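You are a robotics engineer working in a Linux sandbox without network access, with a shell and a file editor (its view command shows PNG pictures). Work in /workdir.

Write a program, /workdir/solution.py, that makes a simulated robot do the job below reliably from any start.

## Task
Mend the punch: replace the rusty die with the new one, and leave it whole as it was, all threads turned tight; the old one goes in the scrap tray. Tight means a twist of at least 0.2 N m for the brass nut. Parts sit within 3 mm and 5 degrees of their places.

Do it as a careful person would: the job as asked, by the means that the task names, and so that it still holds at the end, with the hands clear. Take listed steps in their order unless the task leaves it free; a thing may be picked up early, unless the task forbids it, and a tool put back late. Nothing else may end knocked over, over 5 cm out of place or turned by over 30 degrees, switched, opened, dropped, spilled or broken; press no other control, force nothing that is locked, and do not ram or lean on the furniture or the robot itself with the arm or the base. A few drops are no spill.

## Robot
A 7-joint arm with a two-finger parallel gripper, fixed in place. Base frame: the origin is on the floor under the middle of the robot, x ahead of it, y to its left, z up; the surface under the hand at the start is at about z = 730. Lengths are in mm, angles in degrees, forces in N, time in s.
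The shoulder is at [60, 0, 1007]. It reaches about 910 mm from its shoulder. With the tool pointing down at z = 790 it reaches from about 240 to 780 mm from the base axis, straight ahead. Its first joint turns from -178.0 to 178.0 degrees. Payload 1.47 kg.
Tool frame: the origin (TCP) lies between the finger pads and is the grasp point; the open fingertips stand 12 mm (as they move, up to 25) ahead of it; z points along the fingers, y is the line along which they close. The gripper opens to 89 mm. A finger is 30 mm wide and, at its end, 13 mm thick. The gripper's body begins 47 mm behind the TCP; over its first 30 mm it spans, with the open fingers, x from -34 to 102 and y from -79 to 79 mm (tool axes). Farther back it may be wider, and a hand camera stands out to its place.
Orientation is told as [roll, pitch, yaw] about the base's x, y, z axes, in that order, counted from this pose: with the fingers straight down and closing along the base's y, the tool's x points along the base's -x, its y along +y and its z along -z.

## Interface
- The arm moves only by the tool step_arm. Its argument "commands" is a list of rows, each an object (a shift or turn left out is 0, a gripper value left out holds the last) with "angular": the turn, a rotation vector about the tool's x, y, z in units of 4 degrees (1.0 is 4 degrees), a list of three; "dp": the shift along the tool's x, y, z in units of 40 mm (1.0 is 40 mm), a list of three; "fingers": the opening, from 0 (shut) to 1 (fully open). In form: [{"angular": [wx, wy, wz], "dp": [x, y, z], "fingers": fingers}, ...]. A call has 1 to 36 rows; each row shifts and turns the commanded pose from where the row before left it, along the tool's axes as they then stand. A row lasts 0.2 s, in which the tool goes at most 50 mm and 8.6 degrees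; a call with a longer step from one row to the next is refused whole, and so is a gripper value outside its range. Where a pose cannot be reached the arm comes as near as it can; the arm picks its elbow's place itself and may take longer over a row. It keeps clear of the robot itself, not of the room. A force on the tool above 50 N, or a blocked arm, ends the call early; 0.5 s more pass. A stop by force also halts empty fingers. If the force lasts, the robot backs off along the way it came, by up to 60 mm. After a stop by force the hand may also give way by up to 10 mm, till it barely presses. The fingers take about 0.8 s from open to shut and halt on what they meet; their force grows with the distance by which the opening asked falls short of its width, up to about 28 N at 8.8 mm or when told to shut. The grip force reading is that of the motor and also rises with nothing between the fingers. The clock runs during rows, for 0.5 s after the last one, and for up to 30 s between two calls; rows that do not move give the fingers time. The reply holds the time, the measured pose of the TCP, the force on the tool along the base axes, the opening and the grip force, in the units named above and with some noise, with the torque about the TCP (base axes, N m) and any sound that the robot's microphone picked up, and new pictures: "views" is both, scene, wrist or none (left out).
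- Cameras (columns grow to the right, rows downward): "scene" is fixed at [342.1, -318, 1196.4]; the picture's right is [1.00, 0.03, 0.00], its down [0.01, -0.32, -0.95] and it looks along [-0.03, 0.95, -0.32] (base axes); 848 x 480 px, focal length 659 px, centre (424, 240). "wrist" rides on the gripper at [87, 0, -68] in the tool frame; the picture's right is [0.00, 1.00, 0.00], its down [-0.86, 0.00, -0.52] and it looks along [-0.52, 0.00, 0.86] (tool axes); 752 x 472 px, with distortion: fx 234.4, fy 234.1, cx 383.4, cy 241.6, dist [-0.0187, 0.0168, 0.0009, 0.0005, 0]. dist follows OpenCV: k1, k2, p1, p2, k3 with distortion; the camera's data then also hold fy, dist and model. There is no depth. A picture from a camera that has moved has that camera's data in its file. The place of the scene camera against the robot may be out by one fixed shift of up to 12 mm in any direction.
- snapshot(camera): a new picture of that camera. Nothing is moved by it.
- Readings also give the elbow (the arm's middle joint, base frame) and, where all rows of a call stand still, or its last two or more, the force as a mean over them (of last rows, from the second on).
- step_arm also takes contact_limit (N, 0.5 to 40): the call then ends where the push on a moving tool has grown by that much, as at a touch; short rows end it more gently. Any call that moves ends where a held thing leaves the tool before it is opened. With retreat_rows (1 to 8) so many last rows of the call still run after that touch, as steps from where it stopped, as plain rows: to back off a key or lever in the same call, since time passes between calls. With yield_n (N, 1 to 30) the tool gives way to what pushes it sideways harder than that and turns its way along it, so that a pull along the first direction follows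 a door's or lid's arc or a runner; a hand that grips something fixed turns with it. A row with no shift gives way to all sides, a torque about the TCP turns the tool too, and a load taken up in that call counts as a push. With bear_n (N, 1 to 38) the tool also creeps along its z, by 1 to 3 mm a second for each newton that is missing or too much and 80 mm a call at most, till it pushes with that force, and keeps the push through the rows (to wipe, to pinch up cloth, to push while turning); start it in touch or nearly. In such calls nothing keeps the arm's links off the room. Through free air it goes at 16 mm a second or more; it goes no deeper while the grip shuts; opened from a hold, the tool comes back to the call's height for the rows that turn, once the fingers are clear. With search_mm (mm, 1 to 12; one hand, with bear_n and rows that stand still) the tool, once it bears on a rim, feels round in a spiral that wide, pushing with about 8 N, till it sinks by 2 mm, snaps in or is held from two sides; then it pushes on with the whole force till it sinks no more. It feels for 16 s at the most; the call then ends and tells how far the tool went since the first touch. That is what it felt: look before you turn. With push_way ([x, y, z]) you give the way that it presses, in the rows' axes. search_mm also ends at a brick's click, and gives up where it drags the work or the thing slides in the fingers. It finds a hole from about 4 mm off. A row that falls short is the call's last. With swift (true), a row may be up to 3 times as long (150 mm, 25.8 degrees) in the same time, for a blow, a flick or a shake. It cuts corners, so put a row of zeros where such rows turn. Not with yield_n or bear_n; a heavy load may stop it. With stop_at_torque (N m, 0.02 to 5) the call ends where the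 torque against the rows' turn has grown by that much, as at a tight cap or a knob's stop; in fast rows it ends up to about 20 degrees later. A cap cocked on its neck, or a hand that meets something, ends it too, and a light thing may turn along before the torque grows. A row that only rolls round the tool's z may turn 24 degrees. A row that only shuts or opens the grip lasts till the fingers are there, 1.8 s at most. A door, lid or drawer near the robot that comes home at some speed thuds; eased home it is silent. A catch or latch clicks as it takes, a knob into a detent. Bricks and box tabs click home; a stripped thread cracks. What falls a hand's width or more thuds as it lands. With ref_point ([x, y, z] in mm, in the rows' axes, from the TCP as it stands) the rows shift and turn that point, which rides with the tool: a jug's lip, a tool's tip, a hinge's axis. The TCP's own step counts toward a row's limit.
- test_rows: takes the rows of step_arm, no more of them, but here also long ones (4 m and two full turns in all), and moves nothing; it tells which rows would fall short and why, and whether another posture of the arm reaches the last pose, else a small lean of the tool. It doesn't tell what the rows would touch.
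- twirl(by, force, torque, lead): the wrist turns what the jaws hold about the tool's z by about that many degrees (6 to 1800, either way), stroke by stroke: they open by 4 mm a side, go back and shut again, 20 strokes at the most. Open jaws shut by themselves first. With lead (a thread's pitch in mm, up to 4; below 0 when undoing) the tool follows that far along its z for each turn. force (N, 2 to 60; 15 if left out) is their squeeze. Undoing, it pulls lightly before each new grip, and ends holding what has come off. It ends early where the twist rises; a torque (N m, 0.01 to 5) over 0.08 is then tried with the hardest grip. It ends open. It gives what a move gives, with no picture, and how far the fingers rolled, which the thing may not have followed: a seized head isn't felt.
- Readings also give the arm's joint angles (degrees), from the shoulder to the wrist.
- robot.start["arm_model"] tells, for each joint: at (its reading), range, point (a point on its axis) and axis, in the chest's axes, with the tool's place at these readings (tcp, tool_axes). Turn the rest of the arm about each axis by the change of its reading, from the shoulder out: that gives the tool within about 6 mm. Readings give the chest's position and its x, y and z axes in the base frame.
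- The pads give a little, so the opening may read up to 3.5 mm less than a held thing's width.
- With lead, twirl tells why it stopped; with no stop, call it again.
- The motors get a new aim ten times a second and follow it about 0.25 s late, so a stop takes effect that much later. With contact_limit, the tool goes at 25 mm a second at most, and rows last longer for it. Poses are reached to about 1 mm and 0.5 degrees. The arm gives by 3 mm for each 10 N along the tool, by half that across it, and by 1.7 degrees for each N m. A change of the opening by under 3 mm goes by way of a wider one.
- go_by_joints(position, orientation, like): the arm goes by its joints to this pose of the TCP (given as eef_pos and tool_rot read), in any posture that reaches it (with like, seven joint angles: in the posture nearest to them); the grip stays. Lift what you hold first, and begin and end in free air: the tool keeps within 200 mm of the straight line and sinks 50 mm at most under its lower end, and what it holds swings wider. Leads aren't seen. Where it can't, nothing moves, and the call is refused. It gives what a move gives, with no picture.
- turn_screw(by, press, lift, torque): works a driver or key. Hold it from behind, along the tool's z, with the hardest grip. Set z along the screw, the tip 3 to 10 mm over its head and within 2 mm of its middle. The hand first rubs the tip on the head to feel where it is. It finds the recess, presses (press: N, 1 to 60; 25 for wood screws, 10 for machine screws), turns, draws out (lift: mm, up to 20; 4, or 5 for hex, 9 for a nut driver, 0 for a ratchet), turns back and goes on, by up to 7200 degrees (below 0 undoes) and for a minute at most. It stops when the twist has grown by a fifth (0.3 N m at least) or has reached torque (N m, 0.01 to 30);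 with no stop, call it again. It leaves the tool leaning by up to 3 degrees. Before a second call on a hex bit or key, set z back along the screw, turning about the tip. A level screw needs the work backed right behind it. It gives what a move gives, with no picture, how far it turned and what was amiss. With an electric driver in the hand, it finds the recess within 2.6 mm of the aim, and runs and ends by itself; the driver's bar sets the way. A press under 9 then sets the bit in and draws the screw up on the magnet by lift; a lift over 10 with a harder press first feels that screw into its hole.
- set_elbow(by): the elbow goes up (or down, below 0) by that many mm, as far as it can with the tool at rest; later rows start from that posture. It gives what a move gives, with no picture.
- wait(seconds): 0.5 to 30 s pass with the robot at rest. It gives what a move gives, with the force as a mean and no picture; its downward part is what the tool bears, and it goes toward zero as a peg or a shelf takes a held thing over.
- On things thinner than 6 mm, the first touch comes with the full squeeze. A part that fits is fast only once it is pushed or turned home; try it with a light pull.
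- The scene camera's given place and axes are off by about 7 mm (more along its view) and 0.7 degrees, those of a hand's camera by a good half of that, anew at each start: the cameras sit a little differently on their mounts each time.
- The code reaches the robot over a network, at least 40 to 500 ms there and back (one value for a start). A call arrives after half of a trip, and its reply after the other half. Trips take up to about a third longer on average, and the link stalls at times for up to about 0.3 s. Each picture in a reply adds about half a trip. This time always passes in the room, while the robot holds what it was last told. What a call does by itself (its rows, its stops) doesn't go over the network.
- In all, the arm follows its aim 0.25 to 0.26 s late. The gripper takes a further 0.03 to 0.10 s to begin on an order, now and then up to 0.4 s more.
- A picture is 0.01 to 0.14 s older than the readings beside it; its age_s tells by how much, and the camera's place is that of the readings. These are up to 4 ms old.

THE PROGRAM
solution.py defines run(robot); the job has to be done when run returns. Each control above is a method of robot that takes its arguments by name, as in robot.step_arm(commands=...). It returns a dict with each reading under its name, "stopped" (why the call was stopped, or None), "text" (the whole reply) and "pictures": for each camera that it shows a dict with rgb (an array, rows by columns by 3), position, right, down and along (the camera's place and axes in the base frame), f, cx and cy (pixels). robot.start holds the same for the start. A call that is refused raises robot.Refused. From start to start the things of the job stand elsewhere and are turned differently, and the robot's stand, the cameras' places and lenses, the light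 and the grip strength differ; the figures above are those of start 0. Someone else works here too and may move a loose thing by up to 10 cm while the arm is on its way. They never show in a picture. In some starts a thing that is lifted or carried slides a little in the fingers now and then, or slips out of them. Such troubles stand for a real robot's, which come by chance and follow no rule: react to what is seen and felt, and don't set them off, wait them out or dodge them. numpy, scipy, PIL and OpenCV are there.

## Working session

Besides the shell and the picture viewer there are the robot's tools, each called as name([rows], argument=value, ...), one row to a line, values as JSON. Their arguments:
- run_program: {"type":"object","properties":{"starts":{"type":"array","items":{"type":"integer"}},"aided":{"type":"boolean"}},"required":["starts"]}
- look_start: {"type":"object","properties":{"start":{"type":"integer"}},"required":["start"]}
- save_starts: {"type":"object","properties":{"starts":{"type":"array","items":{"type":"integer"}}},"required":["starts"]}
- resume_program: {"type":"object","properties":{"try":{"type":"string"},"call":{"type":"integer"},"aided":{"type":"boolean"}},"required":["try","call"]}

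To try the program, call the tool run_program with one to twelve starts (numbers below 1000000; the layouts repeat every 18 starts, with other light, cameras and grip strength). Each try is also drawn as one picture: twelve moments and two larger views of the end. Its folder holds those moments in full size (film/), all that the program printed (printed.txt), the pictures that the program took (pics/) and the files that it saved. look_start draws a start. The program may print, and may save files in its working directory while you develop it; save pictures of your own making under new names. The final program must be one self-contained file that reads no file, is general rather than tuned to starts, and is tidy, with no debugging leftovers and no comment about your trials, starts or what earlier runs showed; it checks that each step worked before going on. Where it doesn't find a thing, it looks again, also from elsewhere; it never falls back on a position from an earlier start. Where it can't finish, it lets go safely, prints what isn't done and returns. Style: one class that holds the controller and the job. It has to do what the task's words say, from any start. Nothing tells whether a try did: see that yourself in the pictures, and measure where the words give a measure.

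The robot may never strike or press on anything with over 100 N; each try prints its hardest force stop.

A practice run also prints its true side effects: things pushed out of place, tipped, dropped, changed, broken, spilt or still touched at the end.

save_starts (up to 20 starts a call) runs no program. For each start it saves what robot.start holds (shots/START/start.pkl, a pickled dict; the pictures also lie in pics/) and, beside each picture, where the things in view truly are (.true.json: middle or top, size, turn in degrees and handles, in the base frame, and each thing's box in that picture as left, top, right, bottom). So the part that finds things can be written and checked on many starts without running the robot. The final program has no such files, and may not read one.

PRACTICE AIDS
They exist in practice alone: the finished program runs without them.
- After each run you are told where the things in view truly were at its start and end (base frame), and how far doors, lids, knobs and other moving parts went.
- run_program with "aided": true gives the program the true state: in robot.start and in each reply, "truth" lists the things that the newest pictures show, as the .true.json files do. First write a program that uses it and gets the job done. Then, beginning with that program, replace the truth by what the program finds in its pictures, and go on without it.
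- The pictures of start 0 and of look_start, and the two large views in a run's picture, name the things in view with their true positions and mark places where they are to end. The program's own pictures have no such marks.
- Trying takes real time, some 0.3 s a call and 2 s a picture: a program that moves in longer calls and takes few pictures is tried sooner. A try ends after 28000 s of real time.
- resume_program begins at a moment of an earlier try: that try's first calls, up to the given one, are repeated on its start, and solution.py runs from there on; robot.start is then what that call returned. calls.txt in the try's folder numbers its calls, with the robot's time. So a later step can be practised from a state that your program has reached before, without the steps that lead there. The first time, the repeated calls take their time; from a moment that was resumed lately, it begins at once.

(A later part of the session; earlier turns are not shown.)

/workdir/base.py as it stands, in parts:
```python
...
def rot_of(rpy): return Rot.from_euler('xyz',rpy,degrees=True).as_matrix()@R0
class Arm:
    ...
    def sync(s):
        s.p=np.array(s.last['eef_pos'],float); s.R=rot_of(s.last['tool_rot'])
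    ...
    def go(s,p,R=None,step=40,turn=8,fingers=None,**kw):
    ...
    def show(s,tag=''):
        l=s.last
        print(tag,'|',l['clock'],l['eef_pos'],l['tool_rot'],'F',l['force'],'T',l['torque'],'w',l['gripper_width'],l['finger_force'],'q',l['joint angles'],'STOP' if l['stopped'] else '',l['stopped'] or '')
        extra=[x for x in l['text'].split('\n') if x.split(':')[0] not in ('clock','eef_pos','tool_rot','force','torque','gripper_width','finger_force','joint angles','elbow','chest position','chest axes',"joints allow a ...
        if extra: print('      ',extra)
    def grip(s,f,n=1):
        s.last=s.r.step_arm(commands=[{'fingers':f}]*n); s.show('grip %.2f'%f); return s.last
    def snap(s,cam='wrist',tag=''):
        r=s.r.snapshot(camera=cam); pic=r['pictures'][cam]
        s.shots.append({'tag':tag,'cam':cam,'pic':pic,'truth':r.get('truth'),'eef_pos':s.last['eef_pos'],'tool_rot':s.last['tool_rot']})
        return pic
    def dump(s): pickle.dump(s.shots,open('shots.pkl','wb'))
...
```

View /workdir/v/o.png

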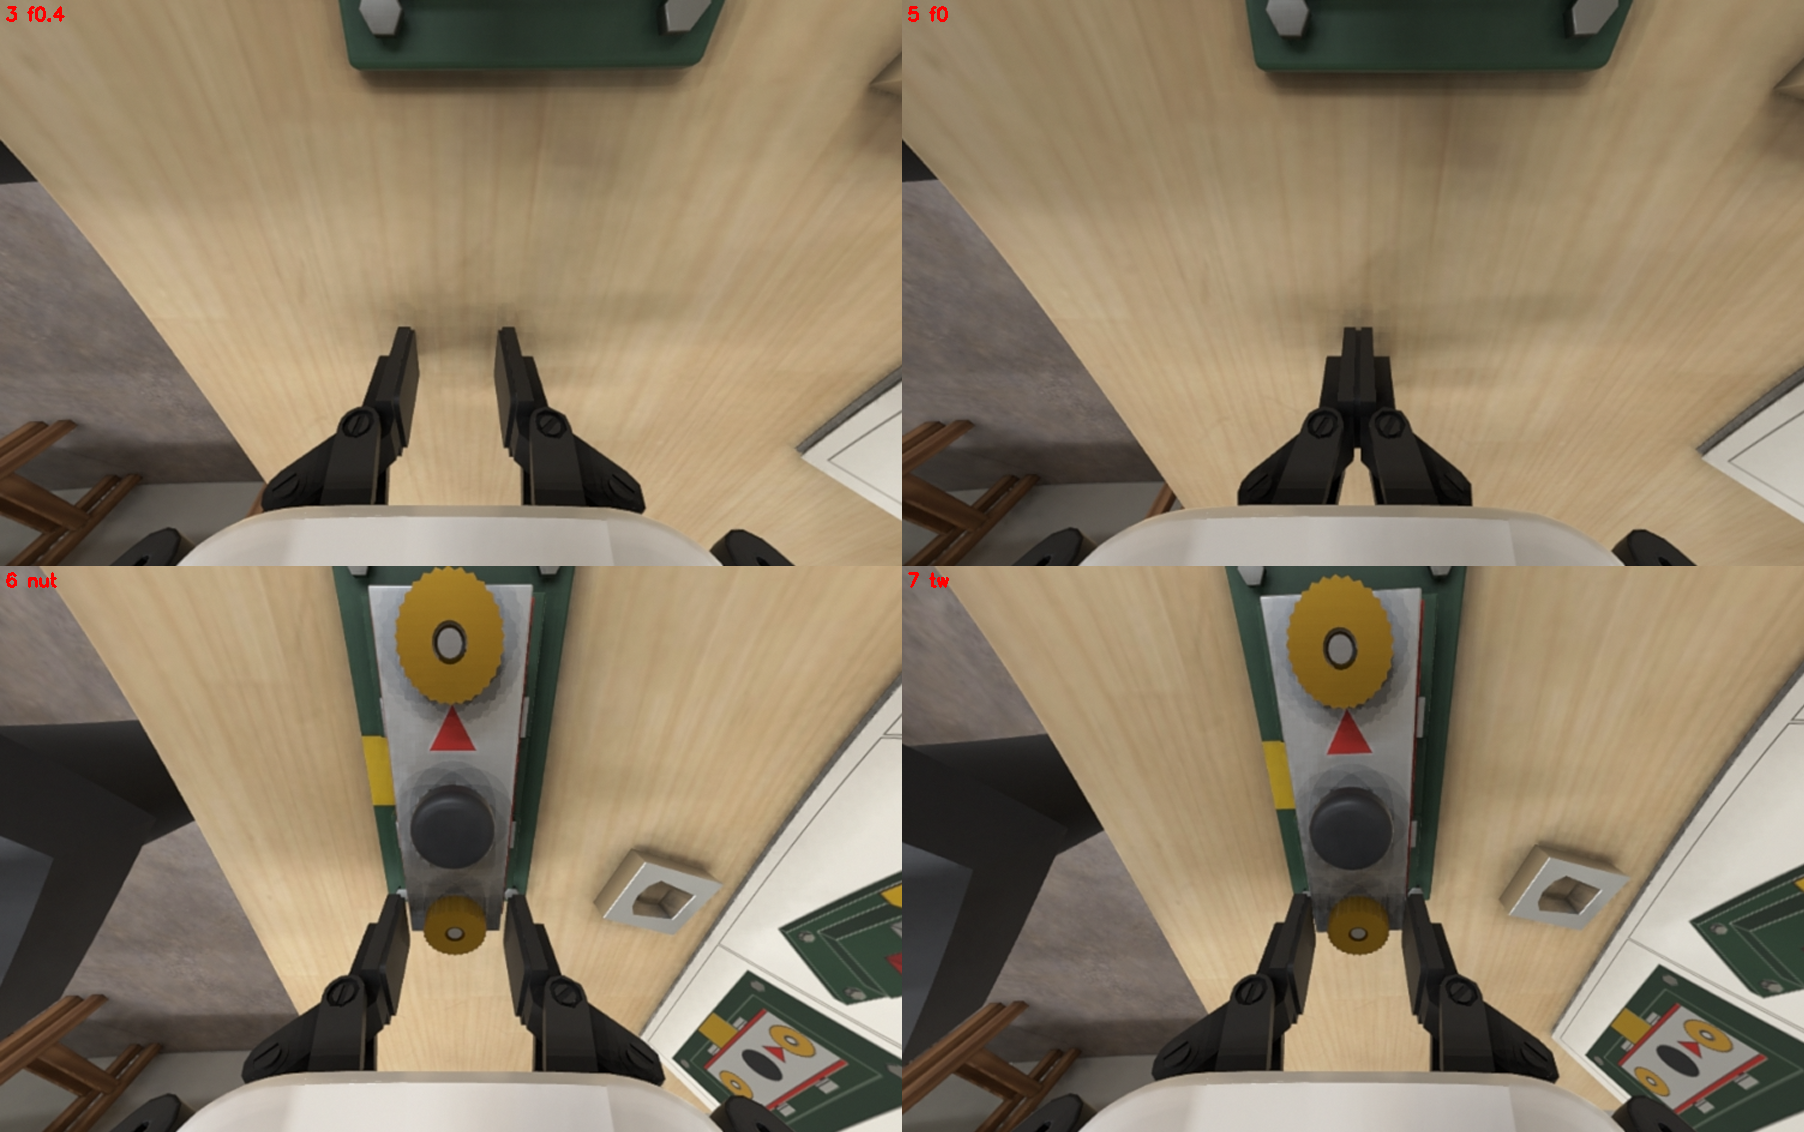

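```bash
cd /workdir; tail -16 runs/003_start0/calls.txt; cat > main.py <<'EOF'
def nuts(a):
    a.snap(tag='tw'); print([(t['centre'],t['yaw'],t['tilt']) for t in a.shots[-1]['truth'] if 'nut' in t['name']])
def run(robot):
    a=Arm(robot)
    c=np.array([304,431.3,0.]); u=np.array([1,-1,0])/2**.5; v=np.array([1,1,0])/2**.5; z=np.array([0,0,1.])
    n=c+u*50
    R=rot_of([0,0,-135])
    a.go(n+z*870,R,fingers=0.42); a.go(n+z*822.5,R,step=10,contact_limit=5); a.go(a.p)
    a.grip(0); a.grip(0); nuts(a)
    for i in range(8):
        a.go(a.p,rot_of([0,0,-135+5*(i+1)]))
    nuts(a)
    for i in range(4):
        a.go(a.p,rot_of([0,0,-95+20*(i+1)]))
    nuts(a)
    a.last=robot.twirl(by=-720,force=60,lead=-1.5,torque=1.0); a.show('twirl'); nuts(a)
    a.dump()
EOF
cat base.py main.py > solution.py
```

```text
39 45.6 s step_arm
40 46.7 s wait
41 47.5 s step_arm
42 48.8 s step_arm
43 50.2 s step_arm
44 52.4 s step_arm
45 53.2 s step_arm
46 53.2 s snapshot
47 96.8 s twirl
48 96.9 s snapshot
49 172.6 s twirl
50 172.7 s snapshot
51 241.5 s twirl
52 241.6 s snapshot
53 280.0 s twirl
54 280.1 s snapshot
```

run_program(starts=[0], aided=true)

```text
start 0: the program ran to its end; ended at 86 s after 22 calls; force stops 0; side effects: none; picture: runs/004_start0/film.png
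truly, at the start (base frame, mm): die middle [464.0, 469.0, 739.0], turned -152.0 degrees; stripper pad middle [304.0, 431.0, 777.0], turned -45.0 degrees; punch head middle [304.0, 431.0, 795.0], turned -45.0 degrees; brass nut middle [269.0, 467.0, 803.0], turned -45.0 degrees; brass nut middle [339.0, 396.0, 803.0], turned -45.0 degrees; rusty die middle [304.0, 431.0, 761.0], turned -45.0 degrees; scrap tray top [205.0, 686.0, 734.0], turned -45.0 degrees
truly, at the end (base frame, mm): die middle [464.0, 469.0, 739.0], turned -152.0 degrees; stripper pad middle [304.0, 431.0, 777.0], turned -45.0 degrees; punch head middle [304.0, 431.0, 796.0], turned -45.0 degrees; brass nut middle [269.0, 467.0, 803.0], turned -45.0 degrees; brass nut middle [339.0, 396.0, 804.0], turned 54.0 degrees; rusty die middle [304.0, 431.0, 761.0], turned -45.0 degrees; scrap tray top [205.0, 686.0, 734.0], turned -45.0 degrees; leaflet middle [579.0, 583.0, 863.0], turned -47.0 degrees; scrap tray middle [205.0, 686.0, 745.0], turned -45.0 degrees
 822.5] | 10.6 [339.8, 396.5, 822.7] [0.0, 0.2, -130.3] F [-1.4, 3.0, -0.1] T [0.04, 0.01, -0.11] w 26.8 27.6 q [55.8, 14.7, -1.0, 124.3, 0.3, 40.8, 4.8]  
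go [339.4 395.9 822.5] | 11.4 [339.3, 396.0, 822.6] [0.0, 0.3, -125.3] F [-0.6, 3.1, -0.4] T [0.01, 0.07, -0.09] w 26.6 28.2 q [58.0, 14.7, -3.2, 124.5, 1.3, 40.6, -0.8]  
go [339.4 395.9 822.5] | 12.2 [339.3, 396.0, 822.5] [0.1, 0.0, -120.5] F [-0.4, 0.5, 0.0] T [-0.05, -0.03, -0.21] w 25.9 27.9 q [57.3, 14.8, -2.5, 124.2, 0.8, 41.0, -5.2]  
go [339.4 395.9 822.5] | 13.1 [339.4, 396.1, 822.5] [0.0, 0.1, -115.6] F [-0.5, 0.2, 0.6] T [0.0, 0.02, -0.39] w 26.7 27.9 q [56.5, 14.8, -1.7, 124.2, 0.7, 40.9, -10.1]  
go [339.4 395.9 822.5] | 13.9 [339.3, 396.1, 822.4] [0.0, 0.1, -110.5] F [-1.2, 0.2, 0.2] T [0.0, 0.01, -0.28] w 26.7 27.9 q [55.8, 14.8, -1.0, 124.3, 0.4, 40.9, -14.9]  
go [339.4 395.9 822.5] | 14.7 [339.3, 395.5, 822.2] [0.0, 0.1, -105.2] F [0.2, 1.5, 0.0] T [0.02, -0.01, -0.18] w 26.7 27.5 q [54.9, 14.6, -0.2, 124.5, 0.1, 40.7, -20.1]  
go [339.4 395.9 822.5] | 15.5 [339.4, 395.8, 822.2] [-0.1, 0.1, -100.2] F [-3.2, 0.7, 0.3] T [0.03, 0.03, -0.17] w 26.7 27.9 q [54.2, 14.7, 0.6, 124.4, 0.0, 40.8, -25.0]  
go [339.4 395.9 822.5] | 16.3 [339.3, 396.3, 822.3] [-0.2, 0.1, -95.0] F [-1.9, 1.0, 0.7] T [0.0, 0.06, -0.11] w 26.4 28.6 q [53.3, 14.8, 1.4, 124.2, -0.2, 40.9, -30.1]  
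[([269.0, 467.0, 803.0], -45.0, 0), ([339.0, 396.0, 803.0], -45.0, 0)]
go [339.4 395.9 822.5] | 17.7 [339.3, 395.8, 822.3] [0.0, 0.2, -75.3] F [-1.1, 0.5, 0.1] T [0.05, 0.03, -0.18] w 26.8 28.3 q [50.5, 14.7, 4.3, 124.4, -1.5, 40.7, -48.9]  
go [339.4 395.9 822.5] | 18.9 [339.8, 395.4, 822.3] [0.0, 0.2, -55.5] F [-0.4, -3.1, 0.3] T [-0.05, -0.03, -0.31] w 26.2 27.2 q [47.5, 14.9, 7.3, 124.3, -2.6, 40.9, -68.0]  
go [339.4 395.9 822.5] | 20.3 [339.6, 395.9, 822.3] [0.0, 0.1, -35.0] F [-0.2, 0.0, 0.4] T [0.0, 0.01, -0.01] w 26.2 27.9 q [44.5, 15.0, 10.4, 124.3, -3.9, 41.0, -87.5]  
go [339.4 395.9 822.5] | 21.5 [339.9, 395.9, 822.3] [0.1, 0.1, -15.1] F [1.4, 0.8, -0.3] T [0.02, -0.03, -0.15] w 26.4 28.2 q [41.6, 15.2, 13.4, 124.2, -5.2, 41.0, -106.5]  
[([269.0, 467.0, 803.0], -45.0, 0), ([339.0, 396.0, 803.0], -45.0, 0)]
twirl | 85.3 [339.1, 395.9, 825.3] [0.2, -0.5, -16.8] F [-0.4, -0.8, 0.1] T [0.02, 0.0, -0.02] w 40.9 0.1 q [24.6, 16.6, 31.0, 124.3, -13.4, 41.8, -98.6]  
       ['mean force: [0.04, -0.04, -0.01]', 'fingers rolled: -720.0', 'strokes: 5']
[([269.0, 467.0, 803.0], -45.0, 0), ([339.0, 396.0, 804.0], 54.0, 0)]
```

```bash
cd /workdir; cat runs/$(ls runs | tail -1)/printed.txt | sed 's/ q \[[^]]*\]//' | head -10
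```

```text
go [339.4 395.9 870. ] | 4.0 [340.3, 395.9, 868.8] [0.2, -0.1, -135.0] F [0.2, -0.3, 0.5] T [-0.01, -0.02, 0.03] w 37.8 0.0  
go [339.4 395.9 822.5] | 6.6 [340.3, 396.0, 822.7] [0.3, 0.0, -134.9] F [0.8, 0.3, -0.8] T [-0.01, 0.03, 0.03] w 37.8 0.1  
go [339.4 395.9 822.5] | 7.4 [340.4, 396.0, 822.9] [0.3, 0.0, -134.9] F [0.7, 0.4, 0.2] T [-0.01, 0.02, 0.0] w 37.8 0.1  
       ['mean force: [0.28, 0.07, 0.17]']
grip 0.00 | 8.6 [339.8, 396.5, 823.1] [0.2, 0.0, -134.8] F [-1.2, 1.5, 0.0] T [0.06, 0.05, 0.02] w 26.8 27.4  
       ['mean force: [-0.77, 0.87, 0.02]']
grip 0.00 | 9.4 [339.8, 396.5, 823.1] [0.2, 0.0, -134.8] F [-2.3, 3.4, -0.2] T [0.04, 0.02, 0.06] w 26.8 27.8  
       ['mean force: [-1.8, 1.68, 0.34]']
[([269.0, 467.0, 803.0], -45.0, 0), ([339.0, 396.0, 803.0], -45.0, 0)]
go [339.4 395.9 822.5] | 10.6 [339.8, 396.5, 822.7] [0.0, 0.2, -130.3] F [-1.4, 3.0, -0.1] T [0.04, 0.01, -0.11] w 26.8 27.6  
```

```bash
cd /workdir; cat > main.py <<'EOF'
def nuts(a):
    a.snap(tag='tw'); print([(t['centre'],t['yaw'],t['tilt']) for t in a.shots[-1]['truth'] if 'nut' in t['name'] or 'head' in t['name']])
def run(robot):
    a=Arm(robot)
    for i in range(10):
        a.last=robot.twirl(by=-270,force=30,lead=-1.5,torque=1.0); a.show('twirl'); nuts(a)
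        if a.last['finger_force']>5: break
    a.sync()
    a.go(a.p+[0,0,30]);nuts(a)
    a.dump()
EOF
cat base.py main.py > solution.py
```

```text
(no output)
```

resume_program(try="004_start0", call=21, aided=true)

```text
start 0: the program ran to its end; ended at 273 s after 16 calls; force stops 0; side effects: punch nut is still touched; picture: runs/005_start0/film.png
truly, at the start (base frame, mm): die middle [464.0, 469.0, 739.0], turned -152.0 degrees; stripper pad middle [304.0, 431.0, 777.0], turned -45.0 degrees; punch head middle [304.0, 431.0, 795.0], turned -45.0 degrees; brass nut middle [269.0, 467.0, 803.0], turned -45.0 degrees; brass nut middle [339.0, 396.0, 803.0], turned -45.0 degrees; rusty die middle [304.0, 431.0, 761.0], turned -45.0 degrees; scrap tray top [205.0, 686.0, 734.0], turned -45.0 degrees
truly, at the end (base frame, mm): die middle [464.0, 469.0, 739.0], turned -152.0 degrees; stripper pad middle [304.0, 432.0, 777.0], turned -45.0 degrees; punch head middle [304.0, 432.0, 796.0], turned -45.0 degrees; brass nut middle [269.0, 467.0, 803.0], turned -45.0 degrees; brass nut middle [339.0, 397.0, 848.0], turned -40.0 degrees; rusty die middle [304.0, 431.0, 761.0], turned -45.0 degrees; scrap tray top [205.0, 686.0, 734.0], turned -45.0 degrees; leaflet middle [579.0, 583.0, 863.0], turned -47.0 degrees; scrap tray middle [205.0, 686.0, 745.0], turned -45.0 degrees
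269.0, 467.0, 803.0], -45.0, 0), ([339.0, 396.0, 805.0], 148.0, 0)]
twirl | 142.1 [340.2, 396.1, 826.5] [-0.7, 1.1, -15.4] F [0.0, 0.1, -0.9] T [0.0, -0.01, 0.02] w 40.3 0.0 q [18.6, 18.7, 37.0, 122.5, -14.8, 44.5, -99.5]  
       ['mean force: [-0.11, 0.38, -0.16]', 'fingers rolled: -270.0', 'strokes: 3']
[([304.0, 432.0, 796.0], -45.0, 0), ([269.0, 467.0, 803.0], -45.0, 0), ([339.0, 396.0, 806.0], 59.0, 0)]
twirl | 174.3 [338.9, 396.0, 828.0] [-1.4, -0.3, -105.3] F [0.0, -0.2, 0.3] T [0.01, -0.02, -0.04] w 39.8 0.0 q [29.9, 16.0, 25.3, 123.2, -8.1, 43.3, -14.5]  
       ['mean force: [-0.12, -0.14, 0.05]', 'fingers rolled: -270.0', 'strokes: 3']
[([304.0, 432.0, 796.0], -45.0, 0), ([269.0, 467.0, 803.0], -45.0, 0), ([339.0, 396.0, 807.0], -31.0, 0)]
twirl | 198.2 [339.9, 396.4, 828.9] [-0.8, 1.1, -15.1] F [0.3, 0.7, -0.6] T [-0.02, -0.01, 0.01] w 40.4 0.0 q [16.3, 19.0, 39.6, 122.3, -15.9, 45.2, -98.9]  
       ['mean force: [-0.01, -0.09, -0.16]', 'fingers rolled: -270.0', 'strokes: 3']
[([304.0, 432.0, 796.0], -45.0, 0), ([269.0, 467.0, 803.0], -45.0, 0), ([339.0, 396.0, 808.0], -120.0, 0)]
twirl | 229.9 [339.9, 396.2, 829.8] [-1.6, -0.9, -105.0] F [-0.5, -0.5, 0.0] T [-0.01, 0.0, 0.0] w 40.4 0.1 q [28.4, 16.5, 26.8, 122.4, -8.8, 44.6, -14.3]  
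       ['mean force: [-0.22, -0.05, 0.0]', 'fingers rolled: -270.0', 'strokes: 3']
[([304.0, 432.0, 796.0], -45.0, 0), ([269.0, 467.0, 803.0], -45.0, 0), ([339.0, 396.0, 809.0], 150.0, 0)]
twirl | 253.6 [340.3, 396.5, 830.7] [-1.4, 1.6, -15.0] F [0.0, -0.6, -0.6] T [0.0, 0.0, -0.03] w 40.4 0.0 q [15.1, 19.6, 40.9, 121.4, -16.2, 46.6, -99.1]  
       ['mean force: [-0.06, -0.05, -0.04]', 'fingers rolled: -270.0', 'strokes: 3']
[([304.0, 432.0, 796.0], -45.0, 0), ([269.0, 467.0, 803.0], -45.0, 0), ([339.0, 396.0, 810.0], 60.0, 0)]
twirl | 272.0 [339.8, 396.4, 836.9] [0.9, 1.5, 64.9] F [0.2, 0.4, -0.7] T [0.02, -0.03, -0.01] w 26.3 28.1 q [1.4, 24.5, 56.2, 120.8, -25.9, 49.7, -171.8] STOP it has come off its thread and is still held
       ['fingers rolled: -260.0', 'strokes: 2', 'stopped: it has come off its thread and is still held']
[([304.0, 432.0, 796.0], -45.0, 0), ([269.0, 467.0, 803.0], -45.0, 0), ([339.0, 396.0, 817.0], -40.0, 1)]
go [339.8 396.4 866.9] | 273.0 [340.3, 397.0, 868.5] [0.9, 1.4, 64.8] F [1.2, -0.2, 0.1] T [0.02, -0.02, 0.02] w 26.3 28.0 q [-2.8, 21.8, 61.2, 119.2, -22.9, 53.7, -173.6]  
[([304.0, 432.0, 796.0], -45.0, 0), ([269.0, 467.0, 803.0], -45.0, 0), ([339.0, 397.0, 848.0], -40.0, 1)]
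```

```bash
cd /workdir; cat runs/$(ls runs | tail -1)/printed.txt | sed 's/ q \[[^]]*\]//' | head -20
```

```text
twirl | 118.5 [339.9, 396.5, 825.1] [-0.9, -0.1, -105.6] F [-0.3, -0.3, 0.1] T [0.01, 0.03, 0.01] w 40.3 0.1  
       ['mean force: [0.11, 0.18, 0.04]', 'fingers rolled: -270.0', 'strokes: 3']
[([304.0, 432.0, 796.0], -45.0, 0), ([269.0, 467.0, 803.0], -45.0, 0), ([339.0, 396.0, 805.0], 148.0, 0)]
twirl | 142.1 [340.2, 396.1, 826.5] [-0.7, 1.1, -15.4] F [0.0, 0.1, -0.9] T [0.0, -0.01, 0.02] w 40.3 0.0  
       ['mean force: [-0.11, 0.38, -0.16]', 'fingers rolled: -270.0', 'strokes: 3']
[([304.0, 432.0, 796.0], -45.0, 0), ([269.0, 467.0, 803.0], -45.0, 0), ([339.0, 396.0, 806.0], 59.0, 0)]
twirl | 174.3 [338.9, 396.0, 828.0] [-1.4, -0.3, -105.3] F [0.0, -0.2, 0.3] T [0.01, -0.02, -0.04] w 39.8 0.0  
       ['mean force: [-0.12, -0.14, 0.05]', 'fingers rolled: -270.0', 'strokes: 3']
[([304.0, 432.0, 796.0], -45.0, 0), ([269.0, 467.0, 803.0], -45.0, 0), ([339.0, 396.0, 807.0], -31.0, 0)]
twirl | 198.2 [339.9, 396.4, 828.9] [-0.8, 1.1, -15.1] F [0.3, 0.7, -0.6] T [-0.02, -0.01, 0.01] w 40.4 0.0  
       ['mean force: [-0.01, -0.09, -0.16]', 'fingers rolled: -270.0', 'strokes: 3']
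[([304.0, 432.0, 796.0], -45.0, 0), ([269.0, 467.0, 803.0], -45.0, 0), ([339.0, 396.0, 808.0], -120.0, 0)]
twirl | 229.9 [339.9, 396.2, 829.8] [-1.6, -0.9, -105.0] F [-0.5, -0.5, 0.0] T [-0.01, 0.0, 0.0] w 40.4 0.1  
       ['mean force: [-0.22, -0.05, 0.0]', 'fingers rolled: -270.0', 'strokes: 3']
[([304.0, 432.0, 796.0], -45.0, 0), ([269.0, 467.0, 803.0], -45.0, 0), ([339.0, 396.0, 809.0], 150.0, 0)]
twirl | 253.6 [340.3, 396.5, 830.7] [-1.4, 1.6, -15.0] F [0.0, -0.6, -0.6] T [0.0, 0.0, -0.03] w 40.4 0.0  
       ['mean force: [-0.06, -0.05, -0.04]', 'fingers rolled: -270.0', 'strokes: 3']
[([304.0, 432.0, 796.0], -45.0, 0), ([269.0, 467.0, 803.0], -45.0, 0), ([339.0, 396.0, 810.0], 60.0, 0)]
twirl | 272.0 [339.8, 396.4, 836.9] [0.9, 1.5, 64.9] F [0.2, 0.4, -0.7] T [0.02, -0.03, -0.01] w 26.3 28.1 STOP it has come off its thread and is still held
       ['fingers rolled: -260.0', 'strokes: 2', 'stopped: it has come off its thread and is still held']
```

```bash
cd /workdir; tail -3 runs/005_start0/calls.txt; cat > main.py <<'EOF'
def nuts(a):
    a.snap(tag='tw'); print([(t['centre'],t['yaw'],t['tilt']) for t in a.shots[-1]['truth'] if 'nut' in t['name'] or 'head' in t['name']])
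def run(robot):
    a=Arm(robot)
    c=np.array([304,431.3,0.]); u=np.array([1,-1,0])/2**.5; v=np.array([1,1,0])/2**.5; z=np.array([0,0,1.])
    R=rot_of([0,0,-45])
    a.go(a.p,R,turn=20); nuts(a)
    s=c+u*140-v*30
    a.go(s+z*870); a.go(s+z*765); a.go(s+z*750,step=2,contact_limit=3); nuts(a)
    a.grip(0.5); a.go(s+z*800); nuts(a); a.go(s+z*870)
    n=c-u*50
    R=rot_of([0,0,-135])
    a.go(n+z*870,R,fingers=0.42); a.go(n+z*822,R,step=10,contact_limit=5); a.go(a.p); nuts(a)
    for k in range(3):
        a.grip(0); a.grip(0)
        a.go(a.p,rot_of([0,0,-135+120]),turn=20,stop_at_torque=0.45); nuts(a)
        a.grip(0.42); a.go(n+z*822,R,turn=20)
    a.dump()
EOF
cat base.py main.py > solution.py
```

```text
35 272.1 s snapshot
36 273.0 s step_arm
37 273.1 s snapshot
```

resume_program(try="005_start0", call=36, aided=true)

```text
start 0: the program ran to its end; ended at 324 s after 32 calls; force stops 0; side effects: none; picture: runs/006_start0/film.png
truly, at the start (base frame, mm): die middle [464.0, 469.0, 739.0], turned -152.0 degrees; stripper pad middle [304.0, 431.0, 777.0], turned -45.0 degrees; punch head middle [304.0, 431.0, 795.0], turned -45.0 degrees; brass nut middle [269.0, 467.0, 803.0], turned -45.0 degrees; brass nut middle [339.0, 396.0, 803.0], turned -45.0 degrees; rusty die middle [304.0, 431.0, 761.0], turned -45.0 degrees; scrap tray top [205.0, 686.0, 734.0], turned -45.0 degrees
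truly, at the end (base frame, mm): die middle [464.0, 469.0, 739.0], turned -152.0 degrees; stripper pad middle [304.0, 431.0, 777.0], turned -44.0 degrees; punch head middle [304.0, 431.0, 795.0], turned -44.0 degrees; brass nut middle [269.0, 467.0, 805.0], turned -61.0 degrees; brass nut middle [339.0, 396.0, 811.0], turned -38.0 degrees; rusty die middle [304.0, 431.0, 761.0], turned -45.0 degrees; scrap tray top [205.0, 686.0, 734.0], turned -45.0 degrees; scrap tray middle [205.0, 686.0, 745.0], turned -45.0 degrees; leaflet middle [579.0, 583.0, 863.0], turned -47.0 degrees
[304.0, 432.0, 795.0], -45.0, 0), ([269.0, 467.0, 804.0], 58.0, 0)]
grip 0.42 | 308.6 [268.7, 465.5, 822.1] [0.2, -0.1, -14.5] F [0.3, 0.0, -0.3] T [0.01, 0.01, -0.02] w 37.0 0.0 q [18.4, 28.7, 50.8, 117.2, -30.3, 47.7, -78.6]  
       ['mean force: [-0.12, 0.62, 0.3]']
go [268.6 466.7 822. ] | 310.4 [268.7, 465.8, 822.1] [0.1, 0.0, -135.1] F [0.3, 0.0, 0.0] T [0.01, 0.0, -0.02] w 37.0 0.1 q [38.4, 21.5, 28.8, 117.8, -14.8, 44.1, 31.4]  
grip 0.00 | 311.6 [268.2, 466.4, 822.2] [0.0, 0.0, -134.9] F [-2.0, 1.7, -1.0] T [0.03, 0.03, 0.02] w 25.9 27.2 q [38.4, 21.5, 28.9, 117.8, -14.8, 44.0, 31.2]  
       ['mean force: [-1.04, 1.19, 0.03]']
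grip 0.00 | 312.4 [268.2, 466.4, 822.2] [0.0, 0.0, -134.9] F [-2.1, 2.0, -0.4] T [0.01, 0.0, 0.0] w 25.9 28.2 q [38.4, 21.5, 28.9, 117.8, -14.8, 44.0, 31.2]  
       ['mean force: [-1.79, 1.91, 0.09]']
go [268.6 466.7 822. ] | 314.2 [269.1, 466.6, 822.5] [0.2, -0.1, -14.9] F [-0.1, 3.9, 0.1] T [-0.03, 0.03, 0.02] w 25.9 28.0 q [18.2, 29.0, 51.1, 116.8, -30.5, 48.0, -78.1]  
[([304.0, 432.0, 795.0], -45.0, 0), ([269.0, 467.0, 804.0], 179.0, 0)]
grip 0.42 | 315.4 [268.9, 465.1, 822.3] [0.2, -0.1, -14.9] F [0.1, -0.2, 0.1] T [0.02, -0.01, 0.01] w 37.0 0.0 q [18.0, 28.8, 51.3, 117.1, -30.5, 47.9, -78.1]  
       ['mean force: [-0.1, 1.16, -0.37]']
go [268.6 466.7 822. ] | 317.4 [268.8, 466.1, 822.1] [0.2, 0.0, -134.7] F [-0.5, -0.1, 0.1] T [0.01, 0.03, -0.02] w 37.0 0.1 q [38.2, 21.6, 29.1, 117.7, -15.1, 44.3, 31.3]  
grip 0.00 | 318.6 [268.3, 466.4, 822.2] [0.1, 0.0, -134.9] F [-0.6, 0.3, 0.4] T [0.03, 0.04, 0.0] w 25.9 28.3 q [38.2, 21.6, 29.2, 117.7, -15.0, 44.3, 31.4]  
       ['mean force: [-0.46, 0.77, 0.09]']
grip 0.00 | 319.4 [268.3, 466.4, 822.2] [0.1, 0.0, -134.9] F [-1.5, 2.6, 0.2] T [0.05, 0.0, 0.02] w 25.9 27.4 q [38.2, 21.6, 29.2, 117.7, -15.0, 44.3, 31.4]  
       ['mean force: [-1.18, 1.25, 0.21]']
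go [268.6 466.7 822. ] | 321.2 [269.3, 466.6, 822.6] [0.2, 0.0, -14.7] F [-0.4, 3.8, -0.3] T [-0.11, 0.07, -0.03] w 25.9 28.1 q [17.9, 29.2, 51.5, 116.7, -30.7, 48.2, -78.1]  
[([304.0, 432.0, 795.0], -45.0, 0), ([269.0, 467.0, 805.0], -61.0, 0)]
grip 0.42 | 322.4 [268.6, 464.8, 822.4] [0.2, 0.0, -14.7] F [0.2, -0.1, 0.9] T [-0.01, 0.0, 0.03] w 37.5 0.1 q [17.7, 28.9, 51.6, 117.2, -30.6, 48.0, -78.2]  
       ['mean force: [-0.09, 0.87, -0.43]']
go [268.6 466.7 822. ] | 324.1 [269.6, 464.9, 821.9] [0.3, 0.2, -135.1] F [0.4, 0.1, -0.3] T [0.01, -0.01, -0.03] w 37.5 0.0 q [38.0, 21.4, 29.2, 118.1, -15.3, 44.0, 31.7]
```

```bash
cd /workdir; cat runs/$(ls runs | tail -1)/printed.txt | sed 's/ q \[[^]]*\]//' | head -20
```

```text
go [340.5 398.2 860.6] | 288.5 [340.1, 397.8, 860.6] [-0.2, 0.2, -44.9] F [0.8, 0.3, -0.8] T [-0.01, 0.03, 0.03] w 39.4 0.1  
[([304.0, 432.0, 796.0], -45.0, 0), ([269.0, 467.0, 803.0], -45.0, 0), ([339.0, 396.0, 811.0], -38.0, 0)]
go [381.8 311.1 870. ] | 289.9 [384.0, 309.3, 868.9] [-0.1, 0.3, -45.2] F [0.1, 0.3, -0.1] T [-0.01, 0.0, 0.01] w 39.4 0.0  
go [381.8 311.1 765. ] | 291.1 [382.2, 310.6, 763.9] [-0.4, 0.2, -45.2] F [-0.1, 0.5, 0.2] T [0.0, 0.02, 0.0] w 39.4 0.1  
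go [381.8 311.1 750. ] | 293.2 [381.6, 310.7, 754.3] [-0.2, 0.2, -45.2] F [0.2, -1.0, 0.6] T [-0.01, 0.0, -0.03] w 39.4 0.1 STOP stopped in row 7: the force on the tool changed by as much as was asked; the commanded pose now lies on the row's line, as far along as the tool got
       ["stopped in row 7: the force on the tool changed by as much as was asked; the commanded pose now lies on the row's line, as far along as the tool got"]
[([304.0, 432.0, 796.0], -45.0, 0), ([269.0, 467.0, 803.0], -45.0, 0), ([339.0, 396.0, 811.0], -38.0, 0)]
grip 0.50 | 294.4 [382.6, 310.6, 754.2] [-0.2, 0.2, -45.2] F [1.7, -0.4, 0.6] T [0.01, -0.02, -0.01] w 44.5 0.1  
       ['mean force: [0.15, 0.32, 0.25]']
go [381.8 311.1 800. ] | 295.4 [382.0, 309.4, 799.1] [0.0, 0.1, -45.2] F [-0.2, -0.5, -0.6] T [-0.01, 0.01, -0.02] w 44.5 0.1  
[([304.0, 432.0, 796.0], -45.0, 0), ([269.0, 467.0, 803.0], -45.0, 0), ([339.0, 396.0, 811.0], -38.0, 0)]
go [381.8 311.1 870. ] | 296.6 [382.1, 310.4, 870.0] [0.1, 0.1, -45.1] F [-0.1, -0.1, -0.5] T [0.01, 0.01, -0.03] w 44.5 0.1  
go [268.6 466.7 870. ] | 299.6 [268.7, 465.2, 870.2] [0.5, 0.1, -134.9] F [0.1, -0.2, 0.0] T [-0.02, -0.01, 0.03] w 37.6 0.0  
go [268.6 466.7 822. ] | 302.1 [269.0, 464.7, 821.9] [0.4, 0.1, -134.7] F [0.1, 0.4, 0.7] T [-0.02, 0.01, 0.02] w 37.6 0.0  
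go [268.6 466.7 822. ] | 302.9 [269.4, 464.6, 822.1] [0.4, 0.2, -134.7] F [0.2, 0.4, -0.2] T [0.05, 0.01, 0.03] w 37.6 0.1  
       ['mean force: [0.2, -0.31, -0.05]']
[([304.0, 432.0, 796.0], -45.0, 0), ([269.0, 467.0, 803.0], -45.0, 0), ([339.0, 396.0, 811.0], -38.0, 0)]
grip 0.00 | 304.3 [268.0, 466.2, 822.3] [0.3, 0.2, -134.6] F [-1.0, 3.4, -0.2] T [0.05, 0.03, 0.02] w 26.7 28.2  
       ['mean force: [-1.16, 1.91, -0.24]']
grip 0.00 | 305.1 [268.0, 466.2, 822.3] [0.3, 0.2, -134.5] F [-1.4, 1.4, -0.2] T [0.02, -0.02, 0.04] w 26.7 28.2  
```

```bash
cd /workdir; cat > base.py <<'EOF'
import numpy as np, cv2, pickle
from scipy.spatial.transform import Rotation as Rot
R0=np.diag([-1.,1,-1]); Z=np.array([0,0,1.])
def rot_of(rpy): return Rot.from_euler('xyz',rpy,degrees=True).as_matrix()@R0
def wrap(a): return (a+180)%360-180
class Arm:
    def __init__(s,robot):
        s.r=robot; s.last=robot.start; s.shots=[]
    @property
    def p(s): return np.array(s.last['eef_pos'],float)
    @property
    def R(s): return rot_of(s.last['tool_rot'])
    @property
    def yaw(s): return s.last['tool_rot'][2]
    def call(s,rows,tag='',**kw):
        for i in range(0,len(rows),36):
            s.last=s.r.step_arm(commands=rows[i:i+36],**kw)
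            if s.last['stopped']: break
        s.show(tag); return s.last['stopped']
    def go(s,p,yaw=None,step=40,turn=8,fingers=None,pitch=0,hold=0,**kw):
        p=np.array(p,float); yaw=s.yaw if yaw is None else yaw
        d=wrap(yaw-s.yaw); q7=s.last['joint angles'][6]
        da=wrap(np.degrees(np.arctan2(p[1],p[0]-60)-np.arctan2(s.p[1],s.p[0]-60)))
        if abs(d)>10: d=min((d-360,d,d+360),key=lambda x:abs(q7-x+da))
        tilt=np.array(s.last['tool_rot'][:2]); dt=np.array([0,pitch])-tilt
        n=int(max(1,np.ceil(np.linalg.norm(p-s.p)/step),np.ceil(np.hypot(d,np.linalg.norm(dt))/turn)))
        Rs=[rot_of([*(tilt+dt*i/n),s.yaw+d*i/n]) for i in range(n+1)]
        rows=[{'dp':(Rs[i].T@(p-s.p)/n/40).tolist(),'angular':(Rot.from_matrix(Rs[i].T@Rs[i+1]).as_rotvec(degrees=True)/4).tolist()} for i in range(n)]
        if fingers is not None: rows[0]['fingers']=fingers
        return s.call(rows+[{}]*hold,'go %s'%np.round(p,1),**kw)
    def settle(s,p,yaw,tol=0.3):
        for i in range(4):
            if np.linalg.norm(s.p-p)<tol and abs(wrap(yaw-s.yaw))<0.25: break
            s.go(p,yaw)
    def roll(s,deg,rate=22,rise=0,**kw):
        n=int(np.ceil(abs(deg)/rate))
        return s.call([{'angular':[0,0,-deg/n/4],'dp':[0,0,-rise/n/40]}]*n,'roll %.0f'%deg,**kw)
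    def show(s,tag=''):
        l=s.last
        print(tag,'|',l['clock'],l['eef_pos'],l['tool_rot'],'F',l.get('mean force',l['force']),'T',l['torque'],'w',l['gripper_width'],l['finger_force'],'q',l['joint angles'][0],l['joint angles'][6],('STOP '+l['stopped'][:70]) if l['stopped'] else '')
        extra=[x for x in l['text'].split('\n') if x.split(':')[0] not in ('clock','eef_pos','tool_rot','force','torque','gripper_width','finger_force','joint angles','elbow','chest position','chest axes','mean force',"joints allow a turn about the tool's z of") and not x.startswith('stopped')]
        if extra: print('      ',extra)
    def grip(s,w,n=1):
        return s.call([{'fingers':w/89}]+[{}]*(n-1),'grip %.0f'%w)
    def snap(s,tag='',cam='wrist'):
        r=s.r.snapshot(camera=cam); pic=r['pictures'][cam]
        s.shots.append({'tag':tag,'cam':cam,'pic':pic,'truth':r.get('truth'),'eef_pos':s.last['eef_pos'],'tool_rot':s.last['tool_rot'],'w':s.last['gripper_width']})
        print('snap',len(s.shots)-1,tag,[(t['name'][:8],t['centre'],t['yaw'],t['tilt']) for t in r.get('truth') or [] if 'centre' in t and t['name'] not in ('leaflet','scrap tray')])
        return pic
    def dump(s): pickle.dump(s.shots,open('shots.pkl','wb'))
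EOF
cat > main.py <<'EOF'
def run(robot):
    a=Arm(robot)
    try: job(a)
    finally: a.dump()
def job(a):
    c=np.array([304.05,431.3,0.]); u=np.array([1,-1,0])/2**.5; v=np.array([1,1,0])/2**.5; Y=-45
    P=lambda x,y,z: c+u*x+v*y+Z*z
    a.go(P(0,0,960),Y); a.snap('cal')
    for yaw,z in ((Y,880),(Y-90,880),(Y-180,880),(Y-180,850),(Y-90,850),(Y,850)):
        d=np.array([np.cos(np.radians(yaw)),np.sin(np.radians(yaw)),0])
        a.go(P(0,0,z)+d*30,yaw,hold=2); a.snap('cal')
    spots=[(130,-50),(-130,-60)]
    for k,x in enumerate((50,-50)):
        a.go(P(x,0,850),Y-90,fingers=37/89); a.settle(P(x,0,850),Y-90)
        a.go(P(x,0,815),step=3,contact_limit=4); zt=a.p[2]; a.settle(P(x,0,zt+1.5),Y-90)
        a.roll(-125)
        tot=0
        for i in range(12):
            a.grip(0); a.roll(250,rise=250/360*1.5); tot+=250
            z0=a.p[2]
            if i>=5:
                if not a.go(a.p+Z*10,step=2,contact_limit=4): break
                a.go([*a.p[:2],z0])
            a.grip(35); a.roll(-250); a.go(P(x,0,z0)); a.snap('stroke')
        a.go(P(x,0,850)); a.go(P(x,0,850),Y); a.snap('nut in hand')
        a.go(P(*spots[k],850),Y); a.go(P(*spots[k],765),Y); a.go(P(*spots[k],750),step=2,contact_limit=3); a.grip(45); a.go(P(*spots[k],800)); a.snap('nut down'); a.go(P(*spots[k],870))
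    for name,z,spot in (('head',785+23.6,(0,110)),('pad',771.5+23,(190,10)),('rusty',755+23,(-250,110))):
        a.go(P(30,0,860),Y,fingers=62/89); a.snap(name+' before')
        a.go(P(0,0,860),Y-90); a.snap(name+' before'); a.go(P(0,0,860),Y)
        a.settle(P(0,0,z+20),Y); a.go(P(0,0,z),step=3,contact_limit=4); a.settle(P(0,0,z),Y); a.snap(name+' at')
        a.grip(0,3); a.snap(name+' gripped')
        for i in range(3):
            a.go(a.p+Z*12,step=3,contact_limit=10,hold=2); a.snap(name+' lift')
        a.go(P(0,0,870)); a.snap(name+' up'); a.snap(name+' up','scene')
        a.go(P(*spot,870),Y); a.go(P(*spot,790),Y); a.go(P(*spot,750),step=2,contact_limit=3); a.snap(name+' set'); a.grip(62); a.go(P(*spot,820)); a.snap(name+' down'); a.go(P(*spot,870))
    for yaw,z in ((Y,850),(Y-90,850),(Y-180,850),(Y,930)):
        d=np.array([np.cos(np.radians(yaw)),np.sin(np.radians(yaw)),0])
        a.go(P(0,0,z)+d*30,yaw,hold=2,fingers=1); a.snap('bare')
EOF
cat base.py main.py > solution.py
```

```text
(no output)
```

run_program(starts=[0], aided=true)

```text
start 0: the program ran to its end; ended at 408 s after 309 calls; force stops 7, the hardest at 52 N; side effects: none; picture: runs/007_start0/film.png
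truly, at the start (base frame, mm): die middle [464.0, 469.0, 739.0], turned -152.0 degrees; stripper pad middle [304.0, 431.0, 777.0], turned -45.0 degrees; punch head middle [304.0, 431.0, 795.0], turned -45.0 degrees; brass nut middle [269.0, 467.0, 803.0], turned -45.0 degrees; brass nut middle [339.0, 396.0, 803.0], turned -45.0 degrees; rusty die middle [304.0, 431.0, 761.0], turned -45.0 degrees; scrap tray top [205.0, 686.0, 734.0], turned -45.0 degrees
truly, at the end (base frame, mm): die middle [464.0, 469.0, 739.0], turned -152.0 degrees; stripper pad middle [304.0, 432.0, 782.0], turned -45.0 degrees; punch head middle [304.0, 431.0, 800.0], turned -45.0 degrees; brass nut middle [169.0, 482.0, 737.0], turned -12.0 degrees; brass nut middle [339.0, 396.0, 811.0], turned -101.0 degrees; rusty die middle [293.0, 442.0, 767.0], turned -46.0 degrees; scrap tray top [205.0, 686.0, 734.0], turned -45.0 degrees; leaflet middle [579.0, 583.0, 863.0], turned -47.0 degrees; scrap tray middle [205.0, 686.0, 745.0], turned -45.0 degrees
n the tool passed its limit at 50 N (the 
       ['stops so far: 7, the hardest at 52 N']
snap 63 rusty down [('die', [464.0, 469.0, 739.0], -152.0, 0), ('stripper', [304.0, 432.0, 782.0], -45.0, 4), ('punch he', [304.0, 431.0, 800.0], -45.0, 4), ('brass nu', [169.0, 482.0, 737.0], -12.0, 0), ('brass nu', [339.0, 396.0, 811.0], -101.0, 0), ('rusty di', [293.0, 442.0, 767.0], -46.0, 4)]
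go [205.1 685.9 870. ] | 391.9 [209.1, 685.6, 869.9] [-0.1, -0.1, -43.9] F [0.0, -0.2, 1.2] T [0.01, 0.04, 0.05] w 68.8 0.2 q 66.7 -50.1 
       ['stops so far: 7, the hardest at 52 N']
go [325.3 410.1 850. ] | 394.5 [327.1, 411.0, 848.3] [0.0, 0.3, -44.5] F [0.11, -0.52, 0.16] T [-0.01, 0.02, -0.01] w 88.8 0.0 q 24.8 -70.5 
       ['stops so far: 7, the hardest at 52 N']
snap 64 bare [('die', [464.0, 469.0, 739.0], -152.0, 0), ('stripper', [304.0, 432.0, 782.0], -45.0, 4), ('punch he', [304.0, 431.0, 800.0], -45.0, 4), ('brass nu', [169.0, 482.0, 737.0], -12.0, 0), ('brass nu', [339.0, 396.0, 811.0], -101.0, 0), ('rusty di', [293.0, 442.0, 767.0], -46.0, 4)]
go [282.8 410.1 850. ] | 398.1 [281.8, 409.4, 849.7] [0.1, 0.2, -135.3] F [0.06, 0.08, -0.1] T [-0.02, -0.03, -0.02] w 88.8 0.0 q 36.7 21.3 
       ['stops so far: 7, the hardest at 52 N']
snap 65 bare [('die', [464.0, 469.0, 739.0], -152.0, 0), ('stripper', [304.0, 432.0, 782.0], -45.0, 4), ('punch he', [304.0, 431.0, 800.0], -45.0, 4), ('brass nu', [169.0, 482.0, 737.0], -12.0, 0), ('brass nu', [339.0, 396.0, 811.0], -101.0, 0), ('rusty di', [293.0, 442.0, 767.0], -46.0, 4)]
go [282.8 452.5 850. ] | 401.7 [283.3, 452.8, 850.3] [0.2, 0.1, 135.1] F [0.04, -0.11, 0.33] T [0.01, 0.01, -0.02] w 88.8 0.0 q 48.9 112.7 
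       ['stops so far: 7, the hardest at 52 N']
snap 66 bare [('die', [464.0, 469.0, 739.0], -152.0, 0), ('stripper', [304.0, 432.0, 782.0], -45.0, 4), ('punch he', [304.0, 431.0, 800.0], -45.0, 4), ('brass nu', [169.0, 482.0, 737.0], -12.0, 0), ('brass nu', [339.0, 396.0, 811.0], -101.0, 0), ('rusty di', [293.0, 442.0, 767.0], -46.0, 4)]
go [325.3 410.1 930. ] | 407.5 [324.8, 410.6, 930.1] [0.1, 0.2, -45.2] F [0.35, -0.26, 0.26] T [0.03, 0.02, 0.05] w 88.8 0.1 q 26.6 -74.8 
       ['stops so far: 7, the hardest at 52 N']
snap 67 bare [('die', [464.0, 469.0, 739.0], -152.0, 0), ('stripper', [304.0, 432.0, 782.0], -45.0, 4), ('punch he', [304.0, 431.0, 800.0], -45.0, 4), ('brass nu', [169.0, 482.0, 737.0], -12.0, 0), ('brass nu', [339.0, 396.0, 811.0], -101.0, 0), ('rusty di', [293.0, 442.0, 767.0], -46.0, 4)]
```

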